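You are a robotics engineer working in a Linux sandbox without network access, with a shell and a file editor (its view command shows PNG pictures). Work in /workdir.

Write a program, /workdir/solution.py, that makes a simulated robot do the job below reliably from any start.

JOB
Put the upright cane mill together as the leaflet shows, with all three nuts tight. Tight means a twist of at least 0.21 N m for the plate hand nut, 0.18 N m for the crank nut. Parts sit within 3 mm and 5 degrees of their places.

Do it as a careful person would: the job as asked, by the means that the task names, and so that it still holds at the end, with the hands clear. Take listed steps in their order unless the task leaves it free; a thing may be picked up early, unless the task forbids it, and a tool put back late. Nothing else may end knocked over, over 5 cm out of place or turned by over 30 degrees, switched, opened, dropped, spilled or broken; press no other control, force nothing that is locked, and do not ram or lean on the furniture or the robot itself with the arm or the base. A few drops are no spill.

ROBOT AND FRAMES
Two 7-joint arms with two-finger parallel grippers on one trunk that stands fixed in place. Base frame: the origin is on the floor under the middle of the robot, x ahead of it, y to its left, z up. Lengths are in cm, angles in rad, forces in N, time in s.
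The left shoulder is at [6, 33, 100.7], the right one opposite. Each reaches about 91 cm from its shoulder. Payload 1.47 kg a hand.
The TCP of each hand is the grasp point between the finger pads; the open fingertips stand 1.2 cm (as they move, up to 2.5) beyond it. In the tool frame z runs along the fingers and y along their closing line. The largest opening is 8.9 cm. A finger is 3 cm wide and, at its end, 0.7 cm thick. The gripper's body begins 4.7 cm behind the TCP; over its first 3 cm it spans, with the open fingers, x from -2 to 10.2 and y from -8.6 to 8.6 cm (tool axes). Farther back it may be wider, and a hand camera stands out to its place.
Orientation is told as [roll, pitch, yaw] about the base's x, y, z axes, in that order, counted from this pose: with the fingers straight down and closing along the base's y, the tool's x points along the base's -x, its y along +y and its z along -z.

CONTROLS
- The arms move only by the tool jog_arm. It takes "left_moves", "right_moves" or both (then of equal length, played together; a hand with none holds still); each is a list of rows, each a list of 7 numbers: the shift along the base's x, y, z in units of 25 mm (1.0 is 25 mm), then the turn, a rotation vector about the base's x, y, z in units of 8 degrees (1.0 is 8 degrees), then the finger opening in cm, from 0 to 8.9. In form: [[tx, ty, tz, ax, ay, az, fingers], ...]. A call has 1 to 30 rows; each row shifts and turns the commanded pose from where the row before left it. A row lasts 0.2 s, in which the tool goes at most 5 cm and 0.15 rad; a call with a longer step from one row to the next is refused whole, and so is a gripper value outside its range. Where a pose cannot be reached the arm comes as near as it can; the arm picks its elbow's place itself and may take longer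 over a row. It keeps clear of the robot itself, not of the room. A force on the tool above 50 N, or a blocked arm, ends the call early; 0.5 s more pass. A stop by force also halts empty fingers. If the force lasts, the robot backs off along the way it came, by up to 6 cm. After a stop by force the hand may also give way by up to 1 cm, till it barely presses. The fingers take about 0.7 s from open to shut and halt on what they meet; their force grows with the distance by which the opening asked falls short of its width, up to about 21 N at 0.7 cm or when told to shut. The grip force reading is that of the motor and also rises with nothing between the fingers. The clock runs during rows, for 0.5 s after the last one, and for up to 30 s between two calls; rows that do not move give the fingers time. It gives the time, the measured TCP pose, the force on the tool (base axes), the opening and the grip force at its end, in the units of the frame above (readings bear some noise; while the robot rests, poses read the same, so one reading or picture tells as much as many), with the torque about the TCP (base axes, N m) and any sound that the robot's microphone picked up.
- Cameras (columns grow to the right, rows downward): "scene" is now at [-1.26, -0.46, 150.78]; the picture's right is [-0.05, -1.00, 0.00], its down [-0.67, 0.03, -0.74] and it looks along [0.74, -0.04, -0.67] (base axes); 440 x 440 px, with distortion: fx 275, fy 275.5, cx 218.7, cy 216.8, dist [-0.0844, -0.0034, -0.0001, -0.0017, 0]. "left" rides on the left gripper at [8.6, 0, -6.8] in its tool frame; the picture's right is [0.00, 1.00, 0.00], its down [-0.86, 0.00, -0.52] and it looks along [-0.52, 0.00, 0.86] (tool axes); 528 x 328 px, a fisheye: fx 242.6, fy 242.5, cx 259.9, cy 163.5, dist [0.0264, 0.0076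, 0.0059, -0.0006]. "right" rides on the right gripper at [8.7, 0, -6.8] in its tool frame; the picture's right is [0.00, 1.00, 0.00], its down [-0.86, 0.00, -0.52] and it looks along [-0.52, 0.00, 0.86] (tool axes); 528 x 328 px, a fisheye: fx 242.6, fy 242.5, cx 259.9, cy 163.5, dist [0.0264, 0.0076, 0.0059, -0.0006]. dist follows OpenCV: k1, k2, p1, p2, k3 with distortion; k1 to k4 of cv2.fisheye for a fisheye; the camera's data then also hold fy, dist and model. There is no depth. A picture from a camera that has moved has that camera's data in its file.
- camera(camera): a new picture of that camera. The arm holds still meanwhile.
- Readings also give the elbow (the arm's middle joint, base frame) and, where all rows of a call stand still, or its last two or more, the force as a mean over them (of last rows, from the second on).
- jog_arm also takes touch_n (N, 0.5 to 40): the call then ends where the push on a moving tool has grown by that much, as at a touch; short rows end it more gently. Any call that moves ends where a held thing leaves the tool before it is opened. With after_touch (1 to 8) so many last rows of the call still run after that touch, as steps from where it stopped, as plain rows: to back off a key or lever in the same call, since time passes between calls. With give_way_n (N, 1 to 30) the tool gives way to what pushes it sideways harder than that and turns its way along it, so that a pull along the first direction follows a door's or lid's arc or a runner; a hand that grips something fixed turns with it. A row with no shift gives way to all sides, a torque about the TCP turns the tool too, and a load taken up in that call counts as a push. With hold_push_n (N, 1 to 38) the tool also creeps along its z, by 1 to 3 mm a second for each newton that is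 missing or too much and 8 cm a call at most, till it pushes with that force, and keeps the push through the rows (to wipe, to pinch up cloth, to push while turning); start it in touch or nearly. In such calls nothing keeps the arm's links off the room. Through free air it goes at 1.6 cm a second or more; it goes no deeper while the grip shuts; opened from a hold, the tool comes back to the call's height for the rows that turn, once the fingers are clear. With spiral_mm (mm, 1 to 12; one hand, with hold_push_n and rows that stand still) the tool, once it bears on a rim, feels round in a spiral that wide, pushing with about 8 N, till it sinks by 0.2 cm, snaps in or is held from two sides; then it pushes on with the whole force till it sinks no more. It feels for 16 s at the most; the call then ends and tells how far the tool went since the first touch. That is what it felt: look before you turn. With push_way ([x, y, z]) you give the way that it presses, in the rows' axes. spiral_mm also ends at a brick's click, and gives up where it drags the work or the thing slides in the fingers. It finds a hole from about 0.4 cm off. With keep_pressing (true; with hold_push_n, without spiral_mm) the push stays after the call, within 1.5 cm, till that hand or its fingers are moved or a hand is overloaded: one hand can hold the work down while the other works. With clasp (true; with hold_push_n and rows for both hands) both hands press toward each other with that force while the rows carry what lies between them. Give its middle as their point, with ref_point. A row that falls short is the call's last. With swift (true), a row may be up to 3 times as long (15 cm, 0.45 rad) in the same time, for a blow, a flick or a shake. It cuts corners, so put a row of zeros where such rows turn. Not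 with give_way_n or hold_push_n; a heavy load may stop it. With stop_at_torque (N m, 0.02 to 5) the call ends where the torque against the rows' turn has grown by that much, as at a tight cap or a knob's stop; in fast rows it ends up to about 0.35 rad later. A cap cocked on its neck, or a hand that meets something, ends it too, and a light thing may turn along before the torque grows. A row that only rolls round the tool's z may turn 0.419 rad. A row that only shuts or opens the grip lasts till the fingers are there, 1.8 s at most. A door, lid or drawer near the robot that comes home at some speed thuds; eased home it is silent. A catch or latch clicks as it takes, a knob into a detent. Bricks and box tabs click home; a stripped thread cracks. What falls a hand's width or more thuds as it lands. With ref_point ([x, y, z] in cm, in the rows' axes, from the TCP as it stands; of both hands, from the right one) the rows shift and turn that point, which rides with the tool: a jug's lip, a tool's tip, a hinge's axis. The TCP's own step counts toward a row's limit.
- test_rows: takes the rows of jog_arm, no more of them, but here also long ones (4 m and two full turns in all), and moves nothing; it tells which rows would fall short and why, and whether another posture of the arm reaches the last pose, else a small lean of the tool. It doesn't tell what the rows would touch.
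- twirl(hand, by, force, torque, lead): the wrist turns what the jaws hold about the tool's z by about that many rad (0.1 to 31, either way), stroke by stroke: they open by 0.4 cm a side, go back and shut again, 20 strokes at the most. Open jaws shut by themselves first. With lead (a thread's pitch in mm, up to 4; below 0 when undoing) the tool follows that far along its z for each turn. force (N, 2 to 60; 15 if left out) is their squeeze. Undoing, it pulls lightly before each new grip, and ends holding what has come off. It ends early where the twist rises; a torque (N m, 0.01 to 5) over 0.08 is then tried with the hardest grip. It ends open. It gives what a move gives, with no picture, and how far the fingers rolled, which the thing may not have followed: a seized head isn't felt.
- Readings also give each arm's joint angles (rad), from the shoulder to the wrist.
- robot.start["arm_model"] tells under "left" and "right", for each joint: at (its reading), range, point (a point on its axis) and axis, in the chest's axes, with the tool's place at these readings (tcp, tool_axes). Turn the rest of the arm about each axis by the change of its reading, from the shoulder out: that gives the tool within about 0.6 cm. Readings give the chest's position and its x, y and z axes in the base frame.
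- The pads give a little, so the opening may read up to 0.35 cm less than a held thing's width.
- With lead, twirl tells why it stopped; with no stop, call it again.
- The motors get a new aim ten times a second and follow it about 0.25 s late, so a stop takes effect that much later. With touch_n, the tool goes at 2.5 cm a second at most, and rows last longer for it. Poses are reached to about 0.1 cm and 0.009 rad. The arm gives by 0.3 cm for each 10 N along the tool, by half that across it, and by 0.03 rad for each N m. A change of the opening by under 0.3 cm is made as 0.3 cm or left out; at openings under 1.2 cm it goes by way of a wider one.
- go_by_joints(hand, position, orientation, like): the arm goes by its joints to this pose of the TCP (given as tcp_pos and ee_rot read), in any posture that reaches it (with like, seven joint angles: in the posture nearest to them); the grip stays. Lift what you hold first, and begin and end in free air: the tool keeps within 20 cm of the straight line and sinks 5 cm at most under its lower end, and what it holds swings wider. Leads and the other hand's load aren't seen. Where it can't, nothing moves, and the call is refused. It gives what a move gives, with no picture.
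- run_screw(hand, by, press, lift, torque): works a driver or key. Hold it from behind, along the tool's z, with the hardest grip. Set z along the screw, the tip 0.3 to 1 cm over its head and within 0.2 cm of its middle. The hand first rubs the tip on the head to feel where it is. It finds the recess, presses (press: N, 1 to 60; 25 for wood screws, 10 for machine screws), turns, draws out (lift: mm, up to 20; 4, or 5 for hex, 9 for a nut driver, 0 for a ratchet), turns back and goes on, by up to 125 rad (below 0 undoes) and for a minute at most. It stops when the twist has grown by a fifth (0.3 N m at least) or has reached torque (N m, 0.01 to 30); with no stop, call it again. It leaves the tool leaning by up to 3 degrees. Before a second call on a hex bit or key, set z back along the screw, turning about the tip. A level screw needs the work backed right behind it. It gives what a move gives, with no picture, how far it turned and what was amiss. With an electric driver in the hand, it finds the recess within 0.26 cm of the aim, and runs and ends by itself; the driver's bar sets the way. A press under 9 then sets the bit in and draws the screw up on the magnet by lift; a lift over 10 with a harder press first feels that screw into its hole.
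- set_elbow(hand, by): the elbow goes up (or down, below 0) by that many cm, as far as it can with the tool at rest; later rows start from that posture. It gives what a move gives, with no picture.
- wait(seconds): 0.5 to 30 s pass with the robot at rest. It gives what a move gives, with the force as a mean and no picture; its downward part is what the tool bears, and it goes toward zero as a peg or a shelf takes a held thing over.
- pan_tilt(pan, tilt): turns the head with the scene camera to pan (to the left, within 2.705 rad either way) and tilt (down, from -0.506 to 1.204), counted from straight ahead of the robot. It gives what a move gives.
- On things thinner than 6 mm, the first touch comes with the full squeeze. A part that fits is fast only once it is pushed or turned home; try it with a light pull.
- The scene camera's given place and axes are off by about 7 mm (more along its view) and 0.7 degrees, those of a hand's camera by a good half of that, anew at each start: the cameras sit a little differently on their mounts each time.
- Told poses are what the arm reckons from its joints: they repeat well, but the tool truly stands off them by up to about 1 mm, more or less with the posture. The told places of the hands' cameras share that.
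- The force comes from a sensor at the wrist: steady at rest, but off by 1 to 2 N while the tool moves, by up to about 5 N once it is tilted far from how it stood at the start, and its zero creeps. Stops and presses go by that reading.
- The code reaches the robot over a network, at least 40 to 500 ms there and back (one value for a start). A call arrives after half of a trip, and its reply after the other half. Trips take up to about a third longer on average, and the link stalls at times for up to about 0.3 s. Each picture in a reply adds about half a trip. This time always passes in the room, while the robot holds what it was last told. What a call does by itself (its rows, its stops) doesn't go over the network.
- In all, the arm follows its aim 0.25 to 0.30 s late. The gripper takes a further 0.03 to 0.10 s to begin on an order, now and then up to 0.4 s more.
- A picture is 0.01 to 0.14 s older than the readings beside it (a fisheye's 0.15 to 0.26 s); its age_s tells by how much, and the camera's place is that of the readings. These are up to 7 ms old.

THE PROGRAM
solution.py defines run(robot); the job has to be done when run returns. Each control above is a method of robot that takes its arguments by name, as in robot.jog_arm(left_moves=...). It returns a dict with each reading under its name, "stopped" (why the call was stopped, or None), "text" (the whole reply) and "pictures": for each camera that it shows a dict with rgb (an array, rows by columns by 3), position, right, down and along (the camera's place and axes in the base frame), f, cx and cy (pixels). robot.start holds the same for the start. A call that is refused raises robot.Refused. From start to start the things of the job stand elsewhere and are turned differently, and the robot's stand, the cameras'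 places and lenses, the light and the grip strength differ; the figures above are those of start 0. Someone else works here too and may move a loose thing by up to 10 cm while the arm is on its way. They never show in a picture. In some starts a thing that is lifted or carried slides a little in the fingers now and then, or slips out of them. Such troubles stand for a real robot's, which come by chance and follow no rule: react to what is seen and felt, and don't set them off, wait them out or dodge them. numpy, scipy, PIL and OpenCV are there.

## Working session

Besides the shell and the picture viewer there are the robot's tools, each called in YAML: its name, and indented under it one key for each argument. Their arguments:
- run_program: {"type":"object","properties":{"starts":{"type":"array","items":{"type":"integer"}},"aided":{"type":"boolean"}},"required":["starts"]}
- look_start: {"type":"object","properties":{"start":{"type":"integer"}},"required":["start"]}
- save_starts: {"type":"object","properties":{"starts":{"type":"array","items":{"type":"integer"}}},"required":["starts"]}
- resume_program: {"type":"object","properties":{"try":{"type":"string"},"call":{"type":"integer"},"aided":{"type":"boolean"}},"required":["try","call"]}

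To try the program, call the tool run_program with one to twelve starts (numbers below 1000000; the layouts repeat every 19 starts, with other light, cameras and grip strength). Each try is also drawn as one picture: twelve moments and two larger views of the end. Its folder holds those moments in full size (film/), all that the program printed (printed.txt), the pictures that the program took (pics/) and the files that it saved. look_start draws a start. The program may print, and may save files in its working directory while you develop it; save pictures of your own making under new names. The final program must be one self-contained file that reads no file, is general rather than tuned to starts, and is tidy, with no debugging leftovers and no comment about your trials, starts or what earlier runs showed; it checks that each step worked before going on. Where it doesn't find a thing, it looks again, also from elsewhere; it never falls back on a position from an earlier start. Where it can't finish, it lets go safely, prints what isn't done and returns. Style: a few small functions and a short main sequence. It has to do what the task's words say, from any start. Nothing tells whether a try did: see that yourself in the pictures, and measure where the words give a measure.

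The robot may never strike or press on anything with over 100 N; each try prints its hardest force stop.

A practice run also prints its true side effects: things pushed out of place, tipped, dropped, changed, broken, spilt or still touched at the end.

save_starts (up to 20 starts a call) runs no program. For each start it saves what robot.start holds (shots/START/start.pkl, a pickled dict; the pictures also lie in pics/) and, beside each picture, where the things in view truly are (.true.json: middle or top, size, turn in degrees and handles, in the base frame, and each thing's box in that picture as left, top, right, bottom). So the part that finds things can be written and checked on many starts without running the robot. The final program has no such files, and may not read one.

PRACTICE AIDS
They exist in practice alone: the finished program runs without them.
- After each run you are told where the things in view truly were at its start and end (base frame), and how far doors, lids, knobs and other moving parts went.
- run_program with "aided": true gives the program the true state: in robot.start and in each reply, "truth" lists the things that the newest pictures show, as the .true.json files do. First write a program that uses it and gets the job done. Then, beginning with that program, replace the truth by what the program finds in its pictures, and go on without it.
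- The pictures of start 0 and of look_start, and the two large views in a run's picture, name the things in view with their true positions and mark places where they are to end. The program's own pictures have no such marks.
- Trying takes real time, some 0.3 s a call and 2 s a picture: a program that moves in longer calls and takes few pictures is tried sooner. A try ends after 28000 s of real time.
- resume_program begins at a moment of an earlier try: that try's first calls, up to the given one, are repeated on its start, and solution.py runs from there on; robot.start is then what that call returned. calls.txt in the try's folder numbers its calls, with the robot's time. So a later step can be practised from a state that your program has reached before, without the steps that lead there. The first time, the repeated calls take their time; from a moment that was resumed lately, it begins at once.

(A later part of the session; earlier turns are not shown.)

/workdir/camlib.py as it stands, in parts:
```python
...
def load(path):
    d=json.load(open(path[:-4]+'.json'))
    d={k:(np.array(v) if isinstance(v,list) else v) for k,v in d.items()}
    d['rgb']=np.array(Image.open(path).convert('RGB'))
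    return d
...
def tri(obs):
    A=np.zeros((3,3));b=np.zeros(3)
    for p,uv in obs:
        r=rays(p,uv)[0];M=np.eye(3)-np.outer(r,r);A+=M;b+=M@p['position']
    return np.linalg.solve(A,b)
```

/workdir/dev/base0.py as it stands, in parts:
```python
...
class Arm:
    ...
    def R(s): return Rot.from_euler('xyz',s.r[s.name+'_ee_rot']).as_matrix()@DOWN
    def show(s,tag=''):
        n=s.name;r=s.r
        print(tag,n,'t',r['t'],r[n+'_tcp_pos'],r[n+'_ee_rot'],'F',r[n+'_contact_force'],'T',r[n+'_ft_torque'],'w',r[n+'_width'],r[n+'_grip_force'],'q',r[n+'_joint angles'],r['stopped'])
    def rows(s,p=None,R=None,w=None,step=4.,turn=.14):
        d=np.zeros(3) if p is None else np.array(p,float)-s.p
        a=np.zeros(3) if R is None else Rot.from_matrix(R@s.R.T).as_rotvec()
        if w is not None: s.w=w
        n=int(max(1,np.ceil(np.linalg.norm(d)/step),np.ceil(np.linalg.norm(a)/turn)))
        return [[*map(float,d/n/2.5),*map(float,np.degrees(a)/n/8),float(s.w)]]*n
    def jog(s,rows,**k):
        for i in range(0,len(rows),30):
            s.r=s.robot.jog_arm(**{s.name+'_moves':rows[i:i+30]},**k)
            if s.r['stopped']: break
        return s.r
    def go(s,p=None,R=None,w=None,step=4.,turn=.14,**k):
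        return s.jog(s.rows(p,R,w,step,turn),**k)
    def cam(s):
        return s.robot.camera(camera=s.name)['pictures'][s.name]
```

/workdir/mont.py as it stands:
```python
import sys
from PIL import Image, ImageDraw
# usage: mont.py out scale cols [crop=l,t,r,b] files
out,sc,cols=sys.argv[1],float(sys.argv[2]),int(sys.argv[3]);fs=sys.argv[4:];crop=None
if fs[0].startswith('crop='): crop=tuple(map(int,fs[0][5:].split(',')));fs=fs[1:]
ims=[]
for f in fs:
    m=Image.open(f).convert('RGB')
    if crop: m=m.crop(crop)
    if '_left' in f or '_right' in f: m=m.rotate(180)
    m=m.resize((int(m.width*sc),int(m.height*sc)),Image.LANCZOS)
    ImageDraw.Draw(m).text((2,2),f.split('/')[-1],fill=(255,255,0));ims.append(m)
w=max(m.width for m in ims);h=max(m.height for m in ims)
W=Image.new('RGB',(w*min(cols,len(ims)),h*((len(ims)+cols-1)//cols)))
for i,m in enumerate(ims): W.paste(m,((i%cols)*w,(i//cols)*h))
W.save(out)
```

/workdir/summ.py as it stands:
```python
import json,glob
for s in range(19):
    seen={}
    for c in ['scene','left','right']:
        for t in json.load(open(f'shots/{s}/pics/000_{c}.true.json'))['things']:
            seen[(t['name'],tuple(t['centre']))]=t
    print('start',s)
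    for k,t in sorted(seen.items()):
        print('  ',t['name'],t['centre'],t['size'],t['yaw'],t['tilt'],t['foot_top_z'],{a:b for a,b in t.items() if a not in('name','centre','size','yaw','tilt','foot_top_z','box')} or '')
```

View /workdir/m.png

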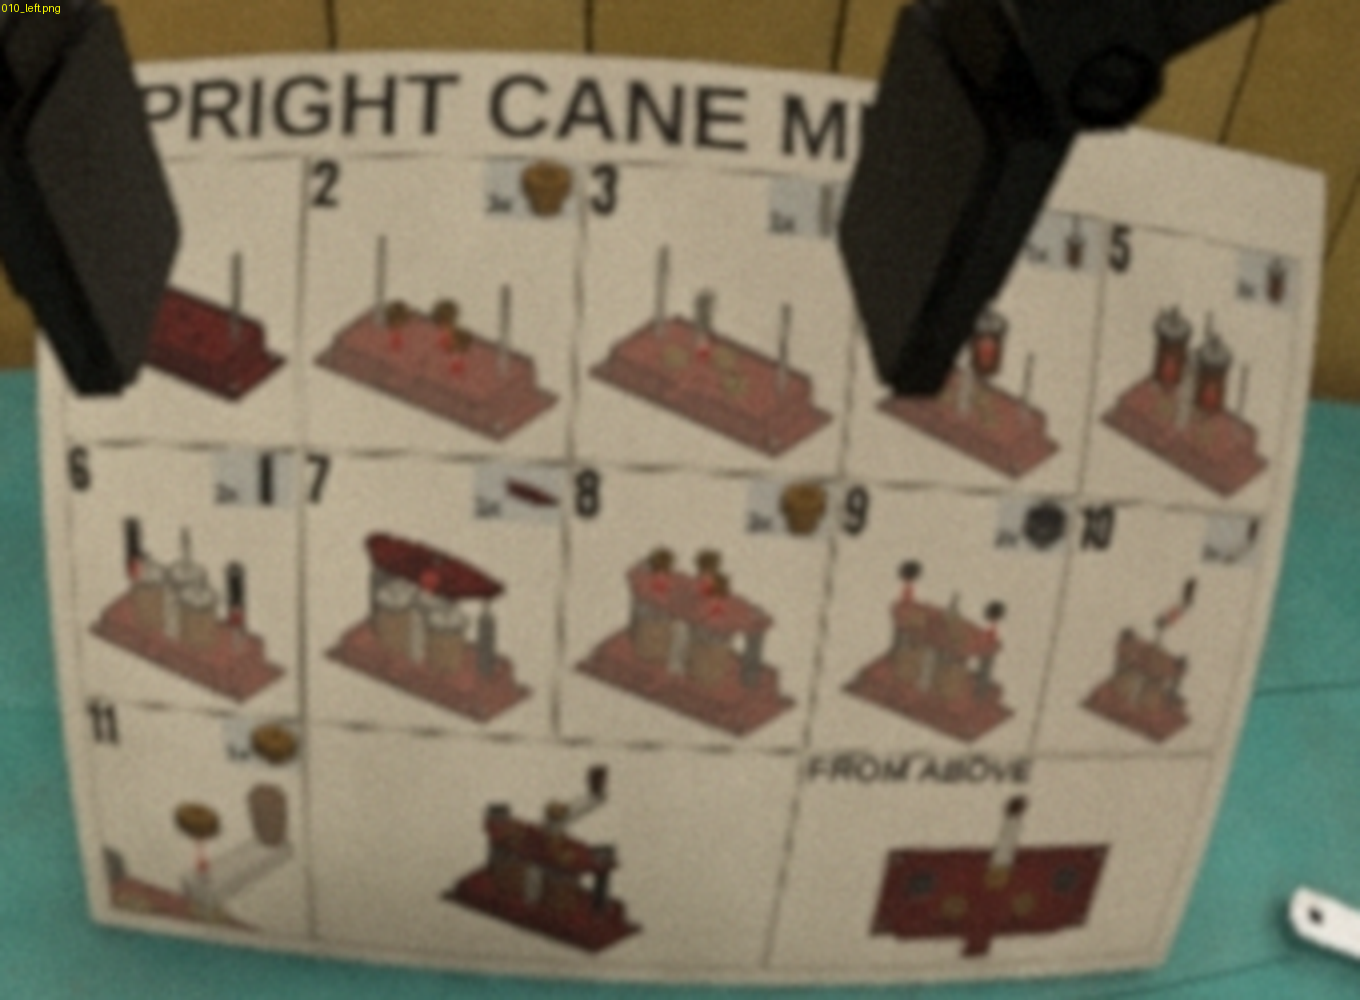

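```bash
cd /workdir && python3 -c "
from camlib import *
for s in range(19):
    o=[]
    for c in ['left','right']:
        p=load(f'shots/{s}/pics/000_{c}.png');g=cv2.cvtColor(p['rgb'],cv2.COLOR_RGB2GRAY).astype(float)
        gr=lambda g:np.percentile(np.hypot(cv2.Sobel(g,-1,1,0),cv2.Sobel(g,-1,0,1)),99.7)
        o.append((round(gr(g)/gr(cv2.GaussianBlur(g,(0,0),2)),2),round(np.median(np.abs(g-cv2.blur(g,(3,3)))),2),p['rgb'].mean((0,1)).round().tolist(),p['cx'],p['cy']))
    print(s,*[' '.join(map(str,x)) for x in o],sep=' | ')
"; python3 mont.py m.png 0.6 4 shots/{0..18}/pics/000_left.png
```

```text
0 | 1.79 1.11 [101.0, 105.0, 86.0] 259.9 163.5 | 2.12 0.78 [82.0, 94.0, 79.0] 259.9 163.5
1 | 2.23 0.89 [89.0, 95.0, 81.0] 259.9 163.5 | 2.87 1.0 [98.0, 110.0, 95.0] 259.9 163.5
2 | 2.11 0.89 [128.0, 137.0, 118.0] 259.9 163.5 | 2.32 1.0 [111.0, 125.0, 111.0] 259.9 163.5
3 | 2.22 0.89 [120.0, 121.0, 104.0] 259.9 163.5 | 2.52 1.0 [108.0, 115.0, 101.0] 259.9 163.5
4 | 2.45 0.67 [104.0, 112.0, 101.0] 259.9 163.5 | 1.94 0.78 [96.0, 111.0, 104.0] 259.9 163.5
5 | 2.44 0.78 [98.0, 106.0, 90.0] 259.9 163.5 | 2.68 0.78 [104.0, 112.0, 97.0] 259.9 163.5
6 | 2.65 0.67 [105.0, 114.0, 100.0] 259.9 163.5 | 2.85 1.33 [87.0, 98.0, 91.0] 259.9 163.5
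7 | 1.99 0.67 [111.0, 123.0, 113.0] 259.9 163.5 | 2.44 0.89 [89.0, 107.0, 100.0] 259.9 163.5
8 | 1.88 0.56 [96.0, 104.0, 89.0] 259.9 163.5 | 2.64 1.44 [82.0, 84.0, 73.0] 259.9 163.5
9 | 2.78 1.44 [84.0, 92.0, 82.0] 259.9 163.5 | 2.87 1.56 [97.0, 104.0, 90.0] 259.9 163.5
10 | 2.73 1.33 [100.0, 98.0, 79.0] 259.9 163.5 | 2.51 0.78 [76.0, 81.0, 66.0] 259.9 163.5
11 | 2.83 0.89 [97.0, 106.0, 97.0] 259.9 163.5 | 2.75 0.78 [89.0, 104.0, 97.0] 259.9 163.5
12 | 2.2 0.89 [101.0, 101.0, 80.0] 259.9 163.5 | 2.43 0.89 [107.0, 122.0, 102.0] 259.9 163.5
13 | 1.83 0.56 [116.0, 122.0, 108.0] 259.9 163.5 | 2.04 1.0 [129.0, 136.0, 121.0] 259.9 163.5
14 | 2.88 0.89 [104.0, 103.0, 83.0] 259.9 163.5 | 2.57 0.78 [119.0, 119.0, 94.0] 259.9 163.5
15 | 1.9 0.78 [94.0, 96.0, 80.0] 259.9 163.5 | 2.26 1.22 [94.0, 108.0, 91.0] 259.9 163.5
16 | 2.28 1.22 [108.0, 113.0, 97.0] 259.9 163.5 | 2.24 1.44 [96.0, 112.0, 100.0] 259.9 163.5
17 | 2.36 0.67 [94.0, 99.0, 86.0] 259.9 163.5 | 2.51 0.67 [92.0, 107.0, 96.0] 259.9 163.5
18 | 2.75 1.33 [129.0, 131.0, 101.0] 259.9 163.5 | 2.65 1.33 [131.0, 132.0, 105.0] 259.9 163.5
```

View /workdir/m.png

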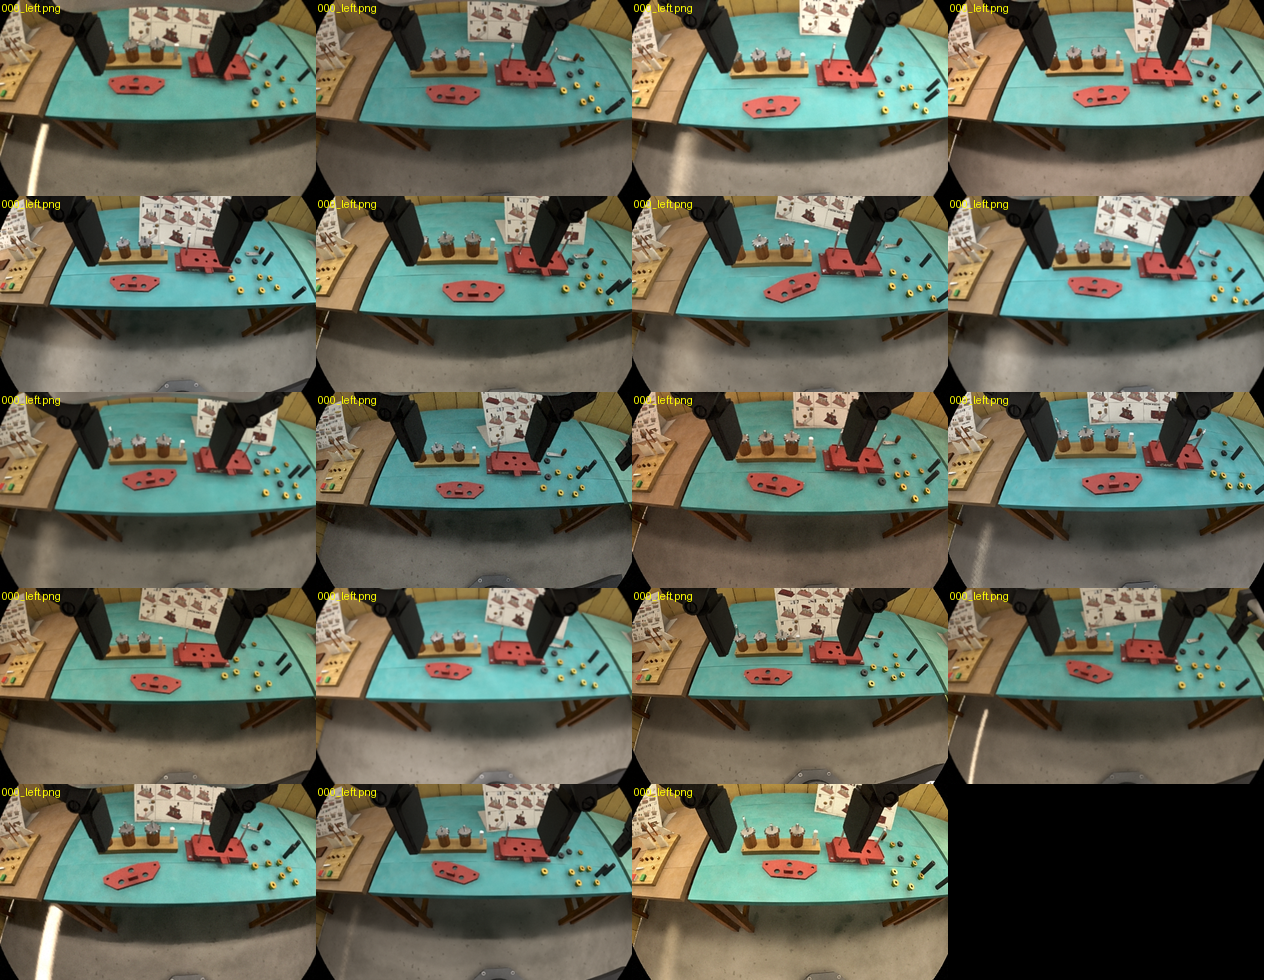

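```bash
cd /workdir && cat > kin.py <<'E'
import numpy as np, pickle
from scipy.spatial.transform import Rotation as Rot
from scipy.optimize import least_squares
DOWN=np.diag([-1.,1.,-1.])
def ori(roll=0,pitch=0,yaw=0): return Rot.from_euler('xyz',[roll,pitch,yaw],degrees=True).as_matrix()@DOWN
M=pickle.load(open('/workdir/shots/0/start.pkl','rb'))['arm_model']
def fk(h,q):
    m=M[h];p=np.array(m['tcp']);R=np.array(m['tool_axes']).T
    for i in range(6,-1,-1):
        a=np.array(m['axis'][i]);Q=Rot.from_rotvec(a/np.linalg.norm(a)*(q[i]-m['at'][i])).as_matrix()
        p=m['point'][i]+Q@(p-m['point'][i]);R=Q@R
    return p+[0,0,100.7],R
def ik(h,p,R,q0=None):
    m=M[h];lo,hi=np.array(m['range']).T
    if q0 is None: q0=[.7,.5,-.2,1.2,0.1,1.3,-2.6] if h=='left' else [2.8,-.9,-2.2,1.1,-.6,1.5,-2.6]
    def f(q):
        a,b=fk(h,q);return np.r_[a-p,30*Rot.from_matrix(b@R.T).as_rotvec()]
    r=least_squares(f,q0,bounds=(lo,hi));return r.x,np.linalg.norm(r.fun)
E
python3 -c "
from camlib import *
from kin import *
np.set_printoptions(precision=2,suppress=True)
d='runs/003_start0/pics/'
a=load(d+'015_left.png');b=load(d+'017_left.png');c=load(d+'022_left.png');e=load(d+'003_left.png');r=load(d+'033_right.png')
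k=1584/1484
def f(x,y,i,j): return (527-(x*k-528*i),327-(y*k-440*j))
for pts in [[(1245,1056),(249,1377),(1404,1388),(338,632),(96,2199)],[(1212,1080),(219,1398),(1393,1403),(319,651),(68,2224)],[(1278,1080),(279,1399),(1424,1404),(368,649),(118,2224)],[(1245,1086),(249,1403),(1410,1407),(344,653),(89,2230)],[(1161,1008),(174,1328),(1396,1347),(302,590),None],[(1181,1060),(188,1380),(1371,1387),(294,636),(53,2203)],[(1309,1060),(309,1381),(1434,1391),(384,635),(152,2202)]]:
    print(tri([(p,f(*u,*ij)) for p,u,ij in zip([a,b,c,e,r],pts,[(2,2),(0,3),(2,3),(0,1),(0,5)]) if u]))
for s in range(0,19,2):
    st=pickle.load(open(f'shots/{s}/start.pkl','rb'))
    o=[]
    for h in ['left','right']:
        p=st['pictures'][h];R=Rot.from_euler('xyz',st[h+'_ee_rot']).as_matrix()@DOWN
        o+=[R.T@(p['position']-st[h+'_tcp_pos']),R.T@p['along'],fk(h,st[h+'_joint angles'])[0]-st[h+'_tcp_pos'],np.array(st[h+'_joint angles'])]
    print(s,*o)
"
```

```text
[70.71 -2.83 76.39]
[67.5   1.03 76.5 ]
[67.51 -6.82 76.05]
[66.87 -2.77 76.28]
[70.52  5.09 86.1 ]
[69.98  4.88 77.07]
[ 70.04 -11.    76.1 ]
0 [ 8.63  0.11 -6.81] [-0.51 -0.    0.86] [ 0.02 -0.01  0.  ] [ 1.41 -0.54 -0.84  2.14 -0.4   1.4  -2.42] [ 8.67  0.04 -6.82] [-0.52 -0.    0.86] [ 0.04 -0.02 -0.  ] [ 1.42 -0.54 -0.83  2.09 -0.39  1.44 -2.42]
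2 [ 8.65  0.08 -6.81] [-0.52 -0.    0.86] [-0.05 -0.02  0.04] [ 0.68 -0.28 -0.24  1.99 -0.07  1.42 -2.69] [ 8.67  0.04 -6.82] [-0.52 -0.    0.86] [0.01 0.02 0.03] [ 1.1  -0.51 -0.42  2.05 -0.2   1.56 -2.41]
4 [ 8.63  0.09 -6.82] [-0.52 -0.    0.86] [-0.02 -0.03  0.01] [ 1.06 -0.46 -0.39  2.05 -0.17  1.52 -2.43] [ 8.66  0.03 -6.82] [-0.52  0.    0.86] [-0.03 -0.04 -0.06] [-0.89 -0.26  0.15  1.91  0.04  1.49  2.39]
6 [ 8.65  0.12 -6.81] [-0.52 -0.    0.86] [ 0.03  0.02 -0.  ] [ 1.09 -0.37 -0.6   2.11 -0.21  1.35 -2.57] [ 8.69 -0.   -6.83] [-0.52  0.    0.86] [-0.04  0.03 -0.04] [ 1.02 -0.38 -0.34  1.98 -0.12  1.52 -2.44]
8 [ 8.61  0.1  -6.77] [-0.52  0.    0.86] [ 0.01  0.02 -0.05] [ 0.65 -0.4  -0.27  2.13 -0.1   1.4  -2.73] [ 8.7  -0.01 -6.83] [-0.52  0.    0.86] [ 0.02 -0.07 -0.01] [ 1.11 -0.44 -0.42  1.96 -0.18  1.59 -2.41]
10 [ 8.61  0.1  -6.8 ] [-0.52 -0.    0.86] [-0.02 -0.02 -0.01] [ 1.22 -0.46 -0.7   2.12 -0.3   1.4  -2.52] [ 8.66  0.05 -6.82] [-0.52 -0.    0.86] [-0.    0.02 -0.01] [-0.38  0.14 -0.38  1.73  0.05  1.28  2.38]
12 [ 8.62  0.12 -6.8 ] [-0.52 -0.    0.86] [0.03 0.01 0.06] [ 1.1  -0.43 -0.41  1.98 -0.17  1.55 -2.42] [ 8.66  0.02 -6.83] [-0.52  0.    0.86] [ 0.   -0.08  0.  ] [-0.53  0.13 -0.23  1.73  0.03  1.28  2.38]
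14 [ 8.62  0.1  -6.8 ] [-0.52  0.    0.86] [-0.   -0.05  0.01] [ 1.11 -0.55 -0.43  2.04 -0.22  1.6  -2.41] [ 8.7   0.02 -6.82] [-0.52  0.    0.86] [-0.03  0.01  0.04] [ 0.83 -0.27 -0.17  1.79 -0.05  1.62 -2.48]
16 [ 8.63  0.09 -6.85] [-0.52 -0.    0.86] [0.01 0.   0.02] [ 1.25 -0.39 -0.72  2.1  -0.26  1.35 -2.52] [ 8.68  0.02 -6.82] [-0.52  0.    0.86] [-0.03 -0.01 -0.02] [-0.38  0.14 -0.38  1.73  0.05  1.28  2.37]
18 [ 8.63  0.09 -6.82] [-0.52 -0.    0.86] [0.01 0.01 0.03] [ 0.64 -0.42 -0.27  2.12 -0.11  1.43 -2.74] [ 8.66  0.05 -6.8 ] [-0.52 -0.    0.86] [ 0.    0.05 -0.  ] [ 1.13 -0.53 -0.44  2.   -0.21  1.62 -2.4 ]
```

```bash
cd /workdir && python3 -c "
from kin import *
np.set_printoptions(precision=2,suppress=True)
m=M['right'];P=np.array(m['point']);print([np.linalg.norm(P[i+1]-P[i]) for i in range(6)],np.linalg.norm(P[3]-P[0]),np.linalg.norm(P[6]-m['tcp']))
for h in ['right','left']:
  for xy in [(70.7,-3),(67.5,1),(67.5,-7),(70,5),(70,-11),(66.9,-3)]:
    print(h,xy,[(z,round(float(q[3]),2),round(float(e),2)) for z in [78,82,86,90,94,98,102] for q,e in [ik(h,np.array([*xy,z]),ori())]])
"
```

```text
[np.float64(0.0), np.float64(29.295026881708097), np.float64(5.250923728259628), np.float64(35.11827586884071), np.float64(0.0), np.float64(12.316793413871972)] 29.768778947078093 14.9801335107535
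right (70.7, -3) [(78, 0.93, 1.47), (82, 0.93, 1.62), (86, 0.92, 1.93), (90, 0.91, 2.39), (94, 0.89, 3.01), (98, 0.87, 3.79), (102, 0.85, 4.72)]
right (67.5, 1) [(78, 1.05, 1.65), (82, 1.04, 1.79), (86, 1.03, 2.07), (90, 1.02, 2.51), (94, 1.0, 3.1), (98, 0.98, 3.83), (102, 0.95, 4.72)]
right (67.5, -7) [(78, 1.18, 0.0), (82, 1.16, 0.0), (86, 1.12, 0.01), (90, 1.07, 0.0), (94, 0.95, 0.0), (98, 0.83, 0.22), (102, 0.81, 1.23)]
right (70, 5) [(78, 1.07, 5.23), (82, 1.07, 5.33), (86, 1.06, 5.59), (90, 1.04, 5.98), (94, 1.03, 6.51), (98, 1.01, 7.19), (102, 0.98, 8.01)]
right (70, -11) [(78, 1.12, 0.0), (82, 1.09, 0.0), (86, 1.05, 0.01), (90, 1.0, 0.0), (94, 0.88, 0.0), (98, 0.72, 0.29), (102, 0.7, 1.33)]
right (66.9, -3) [(78, 1.09, 0.01), (82, 1.07, 0.0), (86, 1.02, 0.0), (90, 0.96, 0.17), (94, 0.94, 0.81), (98, 0.91, 1.6), (102, 0.89, 2.55)]
left (70.7, -3) [(78, 0.4, 1.22), (82, 0.4, 1.39), (86, 0.4, 1.75), (90, 0.4, 2.28), (94, 0.4, 2.99), (98, 0.4, 3.86), (102, 0.4, 4.89)]
left (67.5, 1) [(78, 1.03, 0.02), (82, 1.0, 0.02), (86, 0.95, 0.05), (90, 0.87, 0.13), (94, 0.76, 0.34), (98, 0.65, 0.85), (102, 0.4, 1.58)]
left (67.5, -7) [(78, 0.63, 1.02), (82, 0.61, 1.15), (86, 0.4, 1.24), (90, 0.4, 1.78), (94, 0.4, 2.49), (98, 0.4, 3.37), (102, 0.4, 4.41)]
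left (70, 5) [(78, 0.97, 0.02), (82, 0.95, 0.04), (86, 0.89, 0.1), (90, 0.77, 0.0), (94, 0.5, 0.0), (98, 0.4, 0.86), (102, 0.4, 1.95)]
left (70, -11) [(78, 0.4, 4.03), (82, 0.4, 4.17), (86, 0.4, 4.5), (90, 0.4, 4.99), (94, 0.4, 5.66), (98, 0.4, 6.48), (102, 0.4, 7.46)]
left (66.9, -3) [(78, 0.88, 0.13), (82, 0.86, 0.16), (86, 0.8, 0.27), (90, 0.73, 0.49), (94, 0.64, 0.92), (98, 0.4, 1.49), (102, 0.4, 2.57)]
```

```bash
cd /workdir && python3 summ.py | grep -A16 "start 11" | cut -c1-75; cat dev/base0.py > solution.py; cat >> solution.py <<'E'
def far(yaw,tilt): return ori(0,tilt,yaw)
CAM=np.array([8.65,0,-6.8]);AL=np.array([-.517,0,.856])
def view(A,target,yaw,tilt,dist):
    R=far(yaw,tilt)
    A.go(np.array(target)-R@AL*dist-R@CAM,R);A.show();A.cam()
def run(robot):
    L=Arm(robot,'left');R=Arm(robot,'right')
    R.go([45,-35,105],ori(0,0,-90));R.go([45,-35,105],far(180,15));R.show()
    L.go([45,30,105],ori(0,0,90));L.go([45,30,105],far(180,15));L.show()
    view(L,[71,29,84],180,31,20)
    view(L,[71,37.5,89],180,31,14)
    view(L,[71,20.5,84],180,31,16)
    view(L,[71,14.2,82],180,31,17)
    view(L,[69,-3,77],160,31,24)
    view(L,[57,20.3,75],180,31,18)
    view(L,[57,20.3,75],100,10,17)
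    L.go([50,30,100],far(90,0))
    L.go([55,30,95],far(30,-20))
    view(L,[71,37.5,86],30,-45,14)
    view(L,[71,20.5,83],10,-40,16)
    view(L,[71,14.2,80],0,-30,16)
    L.go([50,30,105],far(30,0))
    view(R,[69,-3,77],200,31,23)
    view(R,[69,-3,77],260,31,23)
    view(R,[69,-3,77],160,31,23)
    view(R,[80,-18,76],180,31,20)
    view(R,[70,-25,76],180,31,20)
    view(R,[58,-25,76],180,31,20)
    R.go([50,-15,100],far(270,0))
    R.go([50,-10,95],far(0,-20))
    view(R,[70,-11,85],0,-45,13)
    view(R,[68,-3,77],0,-15,15)
    R.go([50,-10,100],far(0,-20))
E
```

```text
start 11
   brass bush [55.3, -36.0, 75.1] [2.7, 2.6, 2.2] -100.0 0 [74.0, 76.2] 
   brass bush [55.4, -23.2, 75.1] [2.7, 2.6, 2.2] -120.0 0 [74.0, 76.2] 
   brass bush [55.8, -30.7, 75.1] [2.7, 2.6, 2.2] -114.0 0 [74.0, 76.2] 
   brass bush [60.2, -22.4, 75.1] [2.7, 2.6, 2.2] -84.0 0 [74.0, 76.2] 
   brass bush [60.9, -17.6, 75.1] [2.7, 2.6, 2.2] -67.0 0 [74.0, 76.2] 
   brass bush [61.2, -35.7, 75.1] [2.7, 2.6, 2.2] -112.0 0 [74.0, 76.2] 
   cane guide [71.1, 14.2, 78.6] [1.3, 1.5, 7.8] -90.0 0 [74.7, 82.5] 
   driving roller [71.0, 37.5, 81.7] [5.4, 5.3, 14.8] -90.0 0 [74.3, 89.1] 
   mill crank [82.4, -16.7, 76.7] [10.3, 2.4, 5.4] -65.0 0 [74.0, 79.4] 
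   mill top plate [57.0, 20.3, 75.5] [18.6, 7.1, 3.0] -84.0 0 [74.0, 77.0] 
   plate hand nut [66.8, -21.5, 74.9] [3.0, 3.0, 1.9] -69.0 0 [74.0, 75.9] 
   plate hand nut [74.0, -31.7, 74.9] [3.0, 3.0, 1.9] -96.0 0 [74.0, 75.9] 
   side roller [71.0, 20.5, 79.9] [5.4, 5.3, 11.1] -90.0 0 [74.3, 85.4] 
   side roller [71.0, 29.0, 79.9] [5.4, 5.3, 11.1] -90.0 0 [74.3, 85.4] 
   spacer sleeve [53.4, -42.5, 78.0] [2.2, 2.2, 8.0] -83.0 0 [74.0, 82.0] 
   spacer sleeve [72.3, -37.5, 78.0] [2.2, 2.2, 8.0] -70.0 0 [74.0, 82.0] 
```

run_program:
  starts: [11]
  aided: true

```text
start 11: the program ran to its end; ended at 80 s after 46 calls; force stops 0; side effects: none; picture: runs/004_start11/film.png
truly, at the start (base frame, cm): brass bush middle [60.9, -17.6, 75.1], turned -67.0 degrees; brass bush middle [55.4, -23.2, 75.1], turned -120.0 degrees; brass bush middle [55.3, -36.0, 75.1], turned -100.0 degrees; brass bush middle [60.2, -22.4, 75.1], turned -84.0 degrees; brass bush middle [55.8, -30.7, 75.1], turned -114.0 degrees; brass bush middle [61.2, -35.7, 75.1], turned -112.0 degrees; driving roller middle [71.0, 37.5, 81.7], turned -90.0 degrees; side roller middle [71.0, 29.0, 79.9], turned -90.0 degrees; side roller middle [71.0, 20.5, 79.9], turned -90.0 degrees; cane guide middle [71.1, 14.2, 78.6], turned -90.0 degrees; spacer sleeve middle [53.4, -42.5, 78.0], turned -83.0 degrees; spacer sleeve middle [72.3, -37.5, 78.0], turned -70.0 degrees; mill top plate middle [57.0, 20.3, 75.5], turned -84.0 degrees; mill crank middle [82.4, -16.7, 76.7], turned -65.0 degrees; plate hand nut middle [66.8, -21.5, 74.9], turned -69.0 degrees; plate hand nut middle [74.0, -31.7, 74.9], turned -96.0 degrees
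truly, at the end (base frame, cm): brass bush middle [60.9, -17.6, 75.1], turned -67.0 degrees; brass bush middle [55.4, -23.2, 75.1], turned -120.0 degrees; brass bush middle [55.3, -36.0, 75.1], turned -100.0 degrees; brass bush middle [60.2, -22.4, 75.1], turned -84.0 degrees; brass bush middle [55.8, -30.7, 75.1], turned -114.0 degrees; brass bush middle [61.2, -35.7, 75.1], turned -112.0 degrees; driving roller middle [71.0, 37.5, 81.7], turned -90.0 degrees; side roller middle [71.0, 29.0, 79.9], turned -90.0 degrees; side roller middle [71.0, 20.5, 79.9], turned -90.0 degrees; cane guide middle [71.1, 14.2, 78.6], turned -90.0 degrees; spacer sleeve middle [53.4, -42.5, 78.0], turned -83.0 degrees; spacer sleeve middle [72.3, -37.5, 78.0], turned -70.0 degrees; mill top plate middle [57.0, 20.3, 75.5], turned -84.0 degrees; mill crank middle [82.4, -16.7, 76.7], turned -65.0 degrees; plate hand nut middle [66.8, -21.5, 74.9], turned -69.0 degrees; plate hand nut middle [74.0, -31.7, 74.9], turned -96.0 degrees
137] F [-0.1, 0.0, -0.1] T [-0.03, -0.03, 0.02] w 8.87 0.0 q [0.89, 0.463, -0.593, 1.991, 0.182, 0.253, 0.253] None
 left t 25.6 [65.39, -1.83, 90.76] [-0.007, 0.539, 2.793] F [0.2, 0.3, 0.0] T [-0.06, 0.01, -0.01] w 8.87 0.0 q [0.93, 0.538, -0.428, 1.763, 0.204, 0.365, 0.096] None
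 left t 28.4 [53.04, 20.18, 82.69] [0.003, 0.546, 3.138] F [-0.1, -0.8, 0.2] T [0.05, -0.01, 0.06] w 8.87 0.1 q [1.225, 0.246, -0.885, 2.597, 0.087, -0.126, 0.312] None
 left t 32.7 [56.84, 21.55, 82.72] [-0.004, 0.171, 1.747] F [0.6, 0.1, 0.1] T [-0.01, 0.08, -0.01] w 8.87 0.0 q [-0.197, 0.344, 0.386, 2.084, 0.052, 0.677, -1.271] None
 left t 39.5 [68.72, 36.18, 90.68] [-0.005, -0.782, 0.529] F [0.7, 0.5, 0.7] T [-0.14, 0.11, -0.01] w 8.87 0.0 q [-0.168, 0.326, 0.152, 2.007, -1.372, 0.387, -1.445] None
 left t 42.6 [66.86, 19.84, 88.53] [-0.005, -0.703, 0.18] F [0.3, 0.4, 0.1] T [-0.09, 0.02, -0.02] w 8.87 0.1 q [-0.056, 0.365, 0.279, 2.019, -1.319, 0.328, -1.6] None
 left t 44.4 [67.93, 14.22, 86.21] [0.003, -0.518, -0.003] F [-0.1, 0.2, 0.2] T [-0.06, -0.02, -0.01] w 8.87 0.1 q [-0.159, 0.531, 0.503, 1.873, -0.96, 0.438, -2.108] None
 right t 50.3 [65.43, -4.32, 89.65] [0.003, 0.533, -2.795] F [-0.3, 0.8, -0.4] T [-0.07, -0.06, -0.1] w 8.87 0.1 q [0.705, 0.44, -0.26, 1.908, 0.106, 0.279, 0.059] None
 right t 53.2 [68.31, -6.84, 89.78] [0.002, 0.548, -1.738] F [-0.6, 0.7, -1.1] T [0.0, -0.1, -0.08] w 8.87 0.0 q [-0.044, 0.648, 0.412, 1.52, 0.347, 0.805, -1.356] None
 right t 57.4 [65.26, -1.55, 89.82] [0.001, 0.537, 2.791] F [-0.3, 1.2, 0.2] T [-0.13, 0.01, -0.1] w 8.87 0.1 q [1.182, 0.681, -0.738, 1.646, -0.009, 0.641, 0.993] None
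 right t 60.7 [76.13, -17.87, 85.71] [-0.007, 0.548, 3.135] F [-0.1, 0.9, -0.3] T [-0.09, -0.02, -0.12] w 8.87 0.0 q [0.492, 0.691, -0.305, 1.648, 0.131, 0.3, 0.195] None
 right t 62.9 [66.0, -24.96, 85.71] [0.002, 0.54, -3.135] F [-0.1, 1.3, -0.2] T [-0.14, -0.01, -0.12] w 8.87 0.0 q [0.456, 0.375, -0.305, 2.159, 0.108, 0.093, 0.087] None
 right t 65.7 [54.35, -25.2, 85.74] [0.002, 0.538, 3.14] F [-0.2, 1.2, -0.1] T [-0.12, -0.02, -0.13] w 8.87 0.1 q [1.19, 0.108, -1.058, 2.581, -0.319, -0.026, 0.485] None
 right t 74.8 [68.31, -10.99, 89.33] [0.009, -0.784, -0.013] F [-0.4, 1.1, -0.4] T [-0.09, -0.04, -0.15] w 8.87 0.1 q [1.058, 0.565, -0.744, 2.051, -0.063, -0.054, -2.532] None
 right t 77.1 [67.29, -2.97, 83.16] [0.004, -0.267, 0.005] F [-0.3, 0.6, -0.3] T [-0.08, -0.05, -0.04] w 8.87 0.1 q [0.74, 0.733, -0.33, 1.508, 0.143, 0.695, -2.728] None
```

```bash
cd /workdir && ls runs/004_start11/pics/*.png | xargs -n1 basename | tr '\n' ' '; python3 mont.py m.png 1.5 3 crop=100,40,420,290 $(ls runs/004_start11/pics/*_left.png | tail -n +2 | sed 5d)
```

```text
000_left.png 000_right.png 000_scene.png 008_left.png 010_left.png 013_left.png 015_left.png 018_left.png 020_left.png 023_left.png 028_left.png 030_left.png 033_left.png 037_right.png 039_right.png 042_right.png 044_right.png 047_right.png 049_right.png 055_right.png 057_right.png 
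```

View /workdir/m.png

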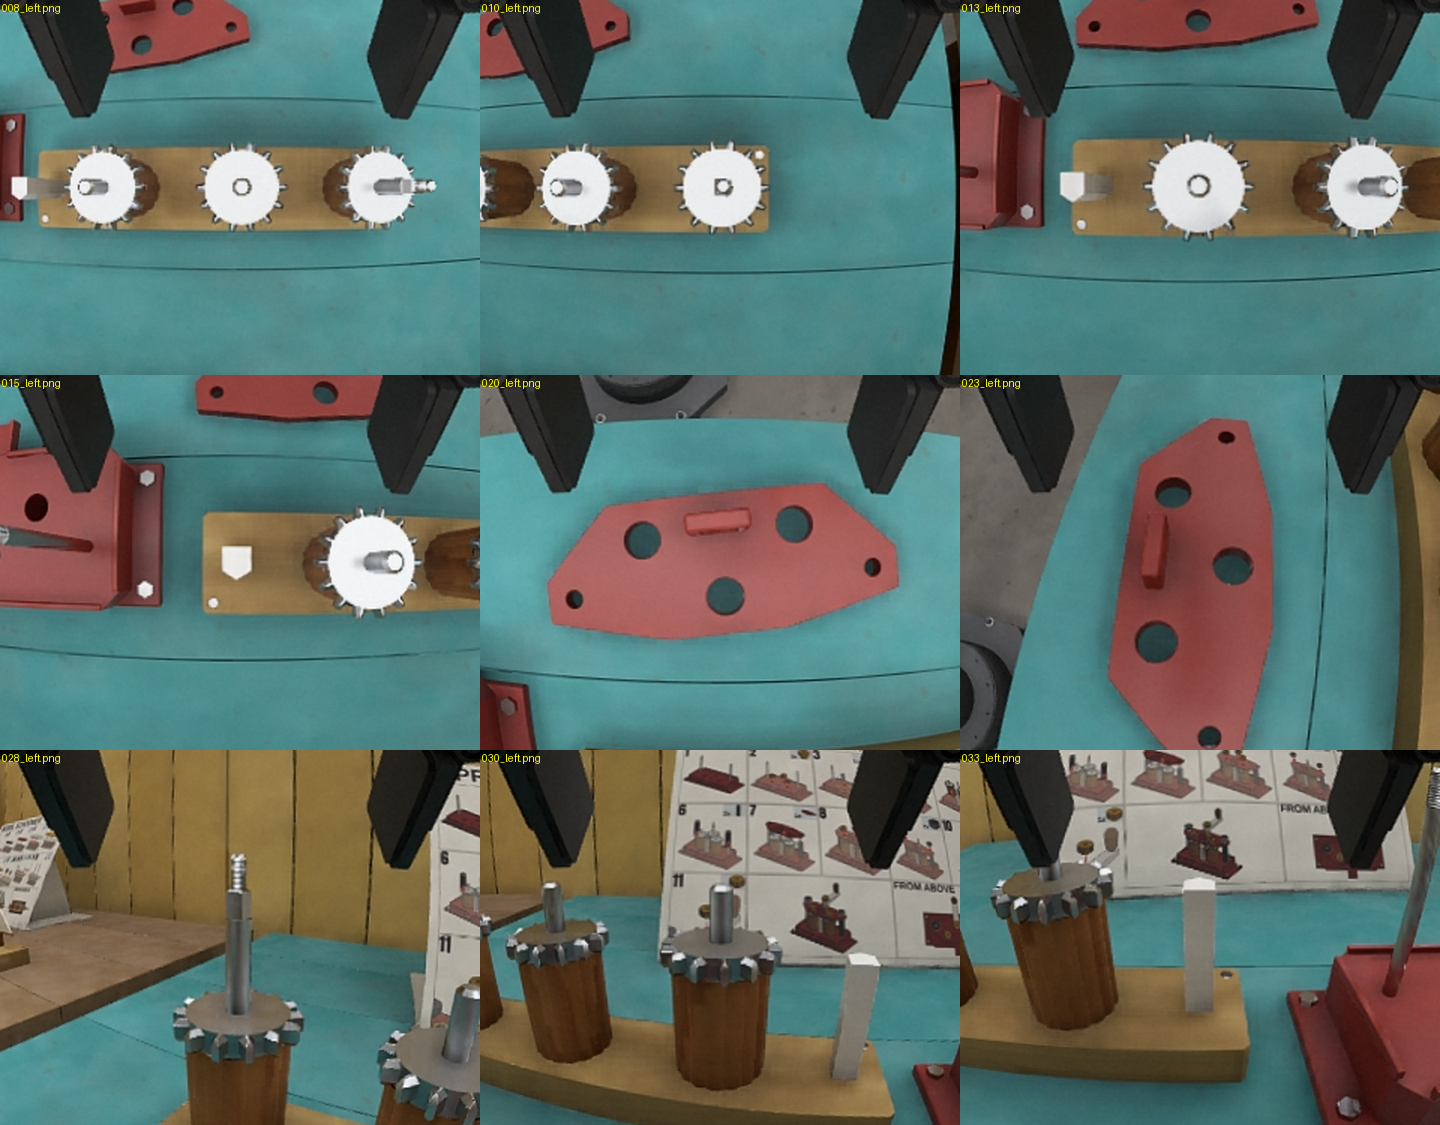

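```bash
cd /workdir && python3 mont.py m.png 1.5 2 crop=30,0,490,290 runs/004_start11/pics/0{37,44,47,49,55,57}_right.png
```

```text
(no output)
```

View /workdir/m.png

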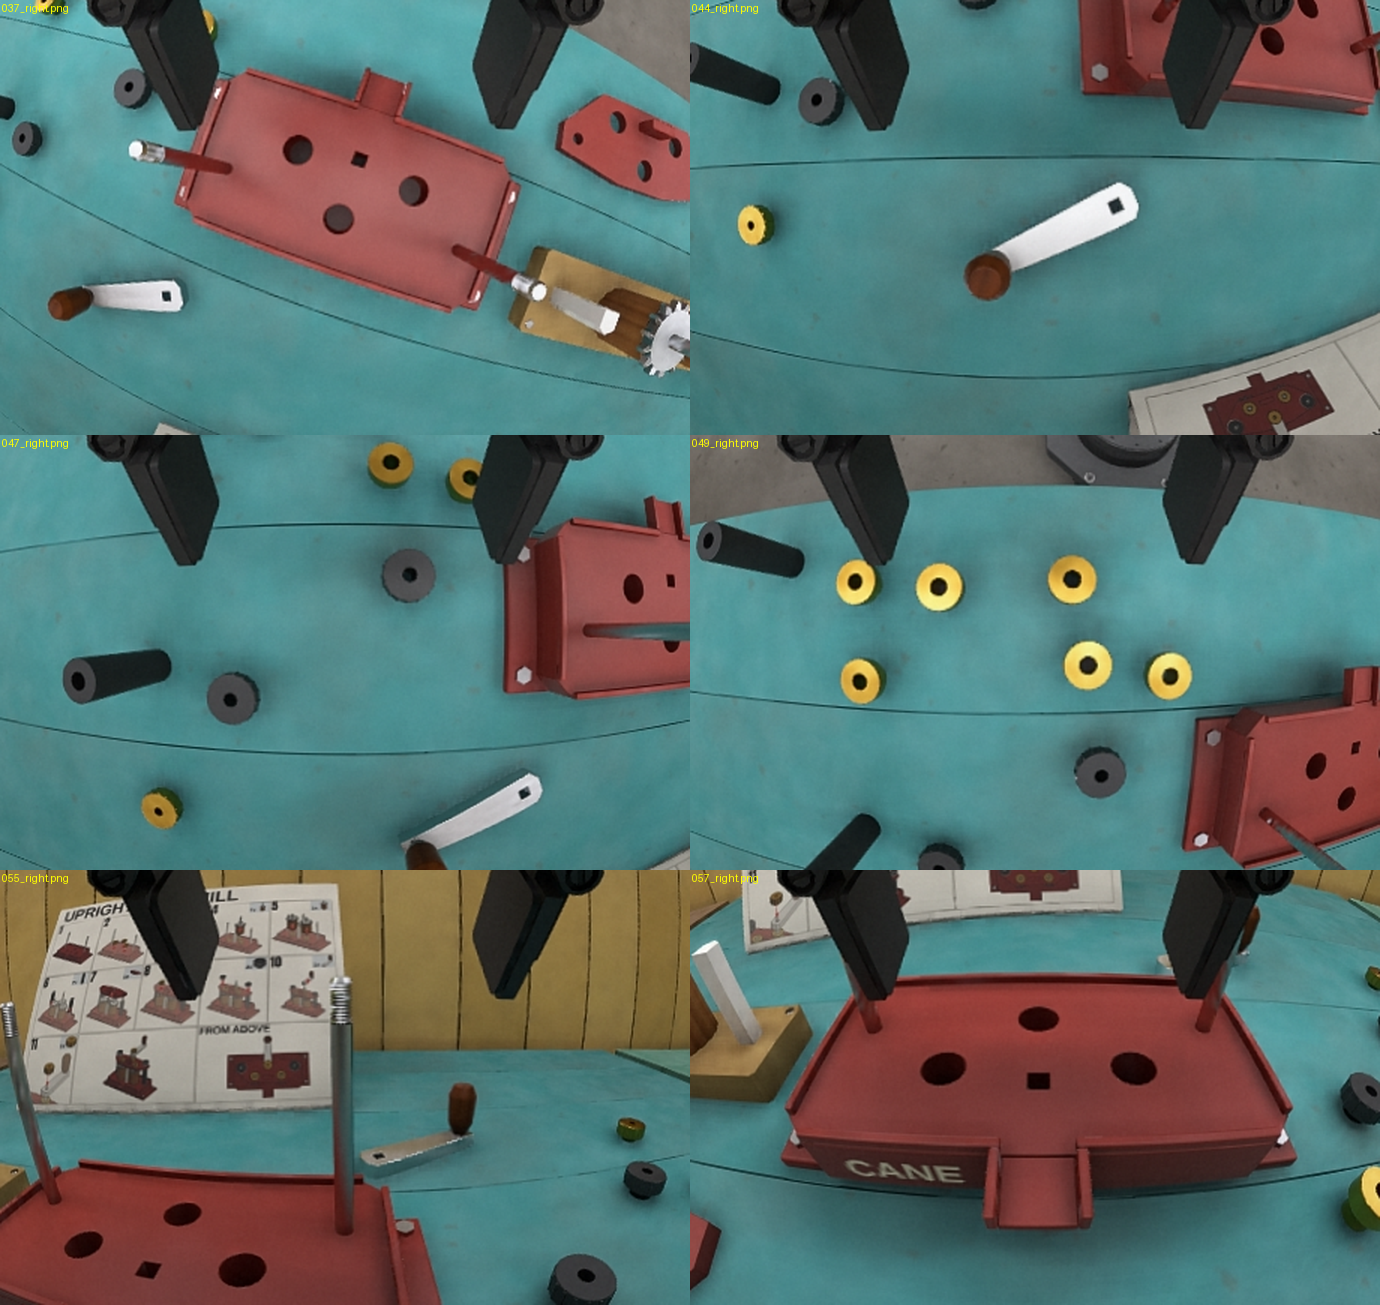

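```bash
cd /workdir && cat dev/base0.py > solution.py; cat >> solution.py <<'E'
def far(yaw,tilt): return ori(0,tilt,yaw)
def shot(A,p,yaw,tilt):
    A.jog(A.rows(p,far(yaw,tilt))+[[0,0,0,0,0,0,A.w]]*2);A.show();A.cam()
def run(robot):
    L=Arm(robot,'left');R=Arm(robot,'right')
    for A,y in((R,-35),(L,35)):
        A.r=robot.go_by_joints(hand=A.name,position=[55,y,100],orientation=[0,.35,3.1415],like=[0,0.2,0,2,0,.5,0]);A.show()
    for p,yaw,tilt in [([65,-3,92],180,20),([69,-3,90],180,20),([60,-3,90],180,20),([66,-14,92],180,20),([66,5,91],180,20),([65,-3,92],180,45),([62,-6,91],205,0),([66,-6,91],250,20),([68,-8,91],290,20),([62,-2,91],130,20),([64,-3,91],360,-20),([60,-3,91],380,-35),([68,-3,81],180,20),([66,-3,84],180,20)]:
        if yaw==360: R.go([60,-5,95],far(250,0))
        if p[2]==81: R.go([60,-5,95],far(270,0));R.go([66,-3,92],far(180,20))
        shot(R,p,yaw,tilt)
    R.go([64,-3,95]);R.go([55,-35,100])
    for w in (6,3,0.):
        R.go(w=w);R.show();R.cam()
    for p,yaw,tilt in [([65,-3,92],180,20),([69,-3,90],180,20),([60,-3,90],180,20),([66,8,92],180,20),([64,-9,91],180,20),([65,-3,92],180,45),([62,0,91],150,0),([66,0,91],110,20),([68,2,91],70,20),([60,-2,91],230,20),([64,-3,91],0,-20),([60,-3,91],-20,-35),([68,-3,81],180,20),([66,-3,84],180,20)]:
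        if yaw==0: L.go([60,0,95],far(110,0))
        if p[2]==81: L.go([60,0,95],far(90,0));L.go([66,-3,92],far(180,20))
        shot(L,p,yaw,tilt)
    L.go([64,-3,95]);L.go([55,0,100])
    for w in (6,3,0.):
        L.go(w=w);L.show();L.cam()
E
```

```text
(no output)
```

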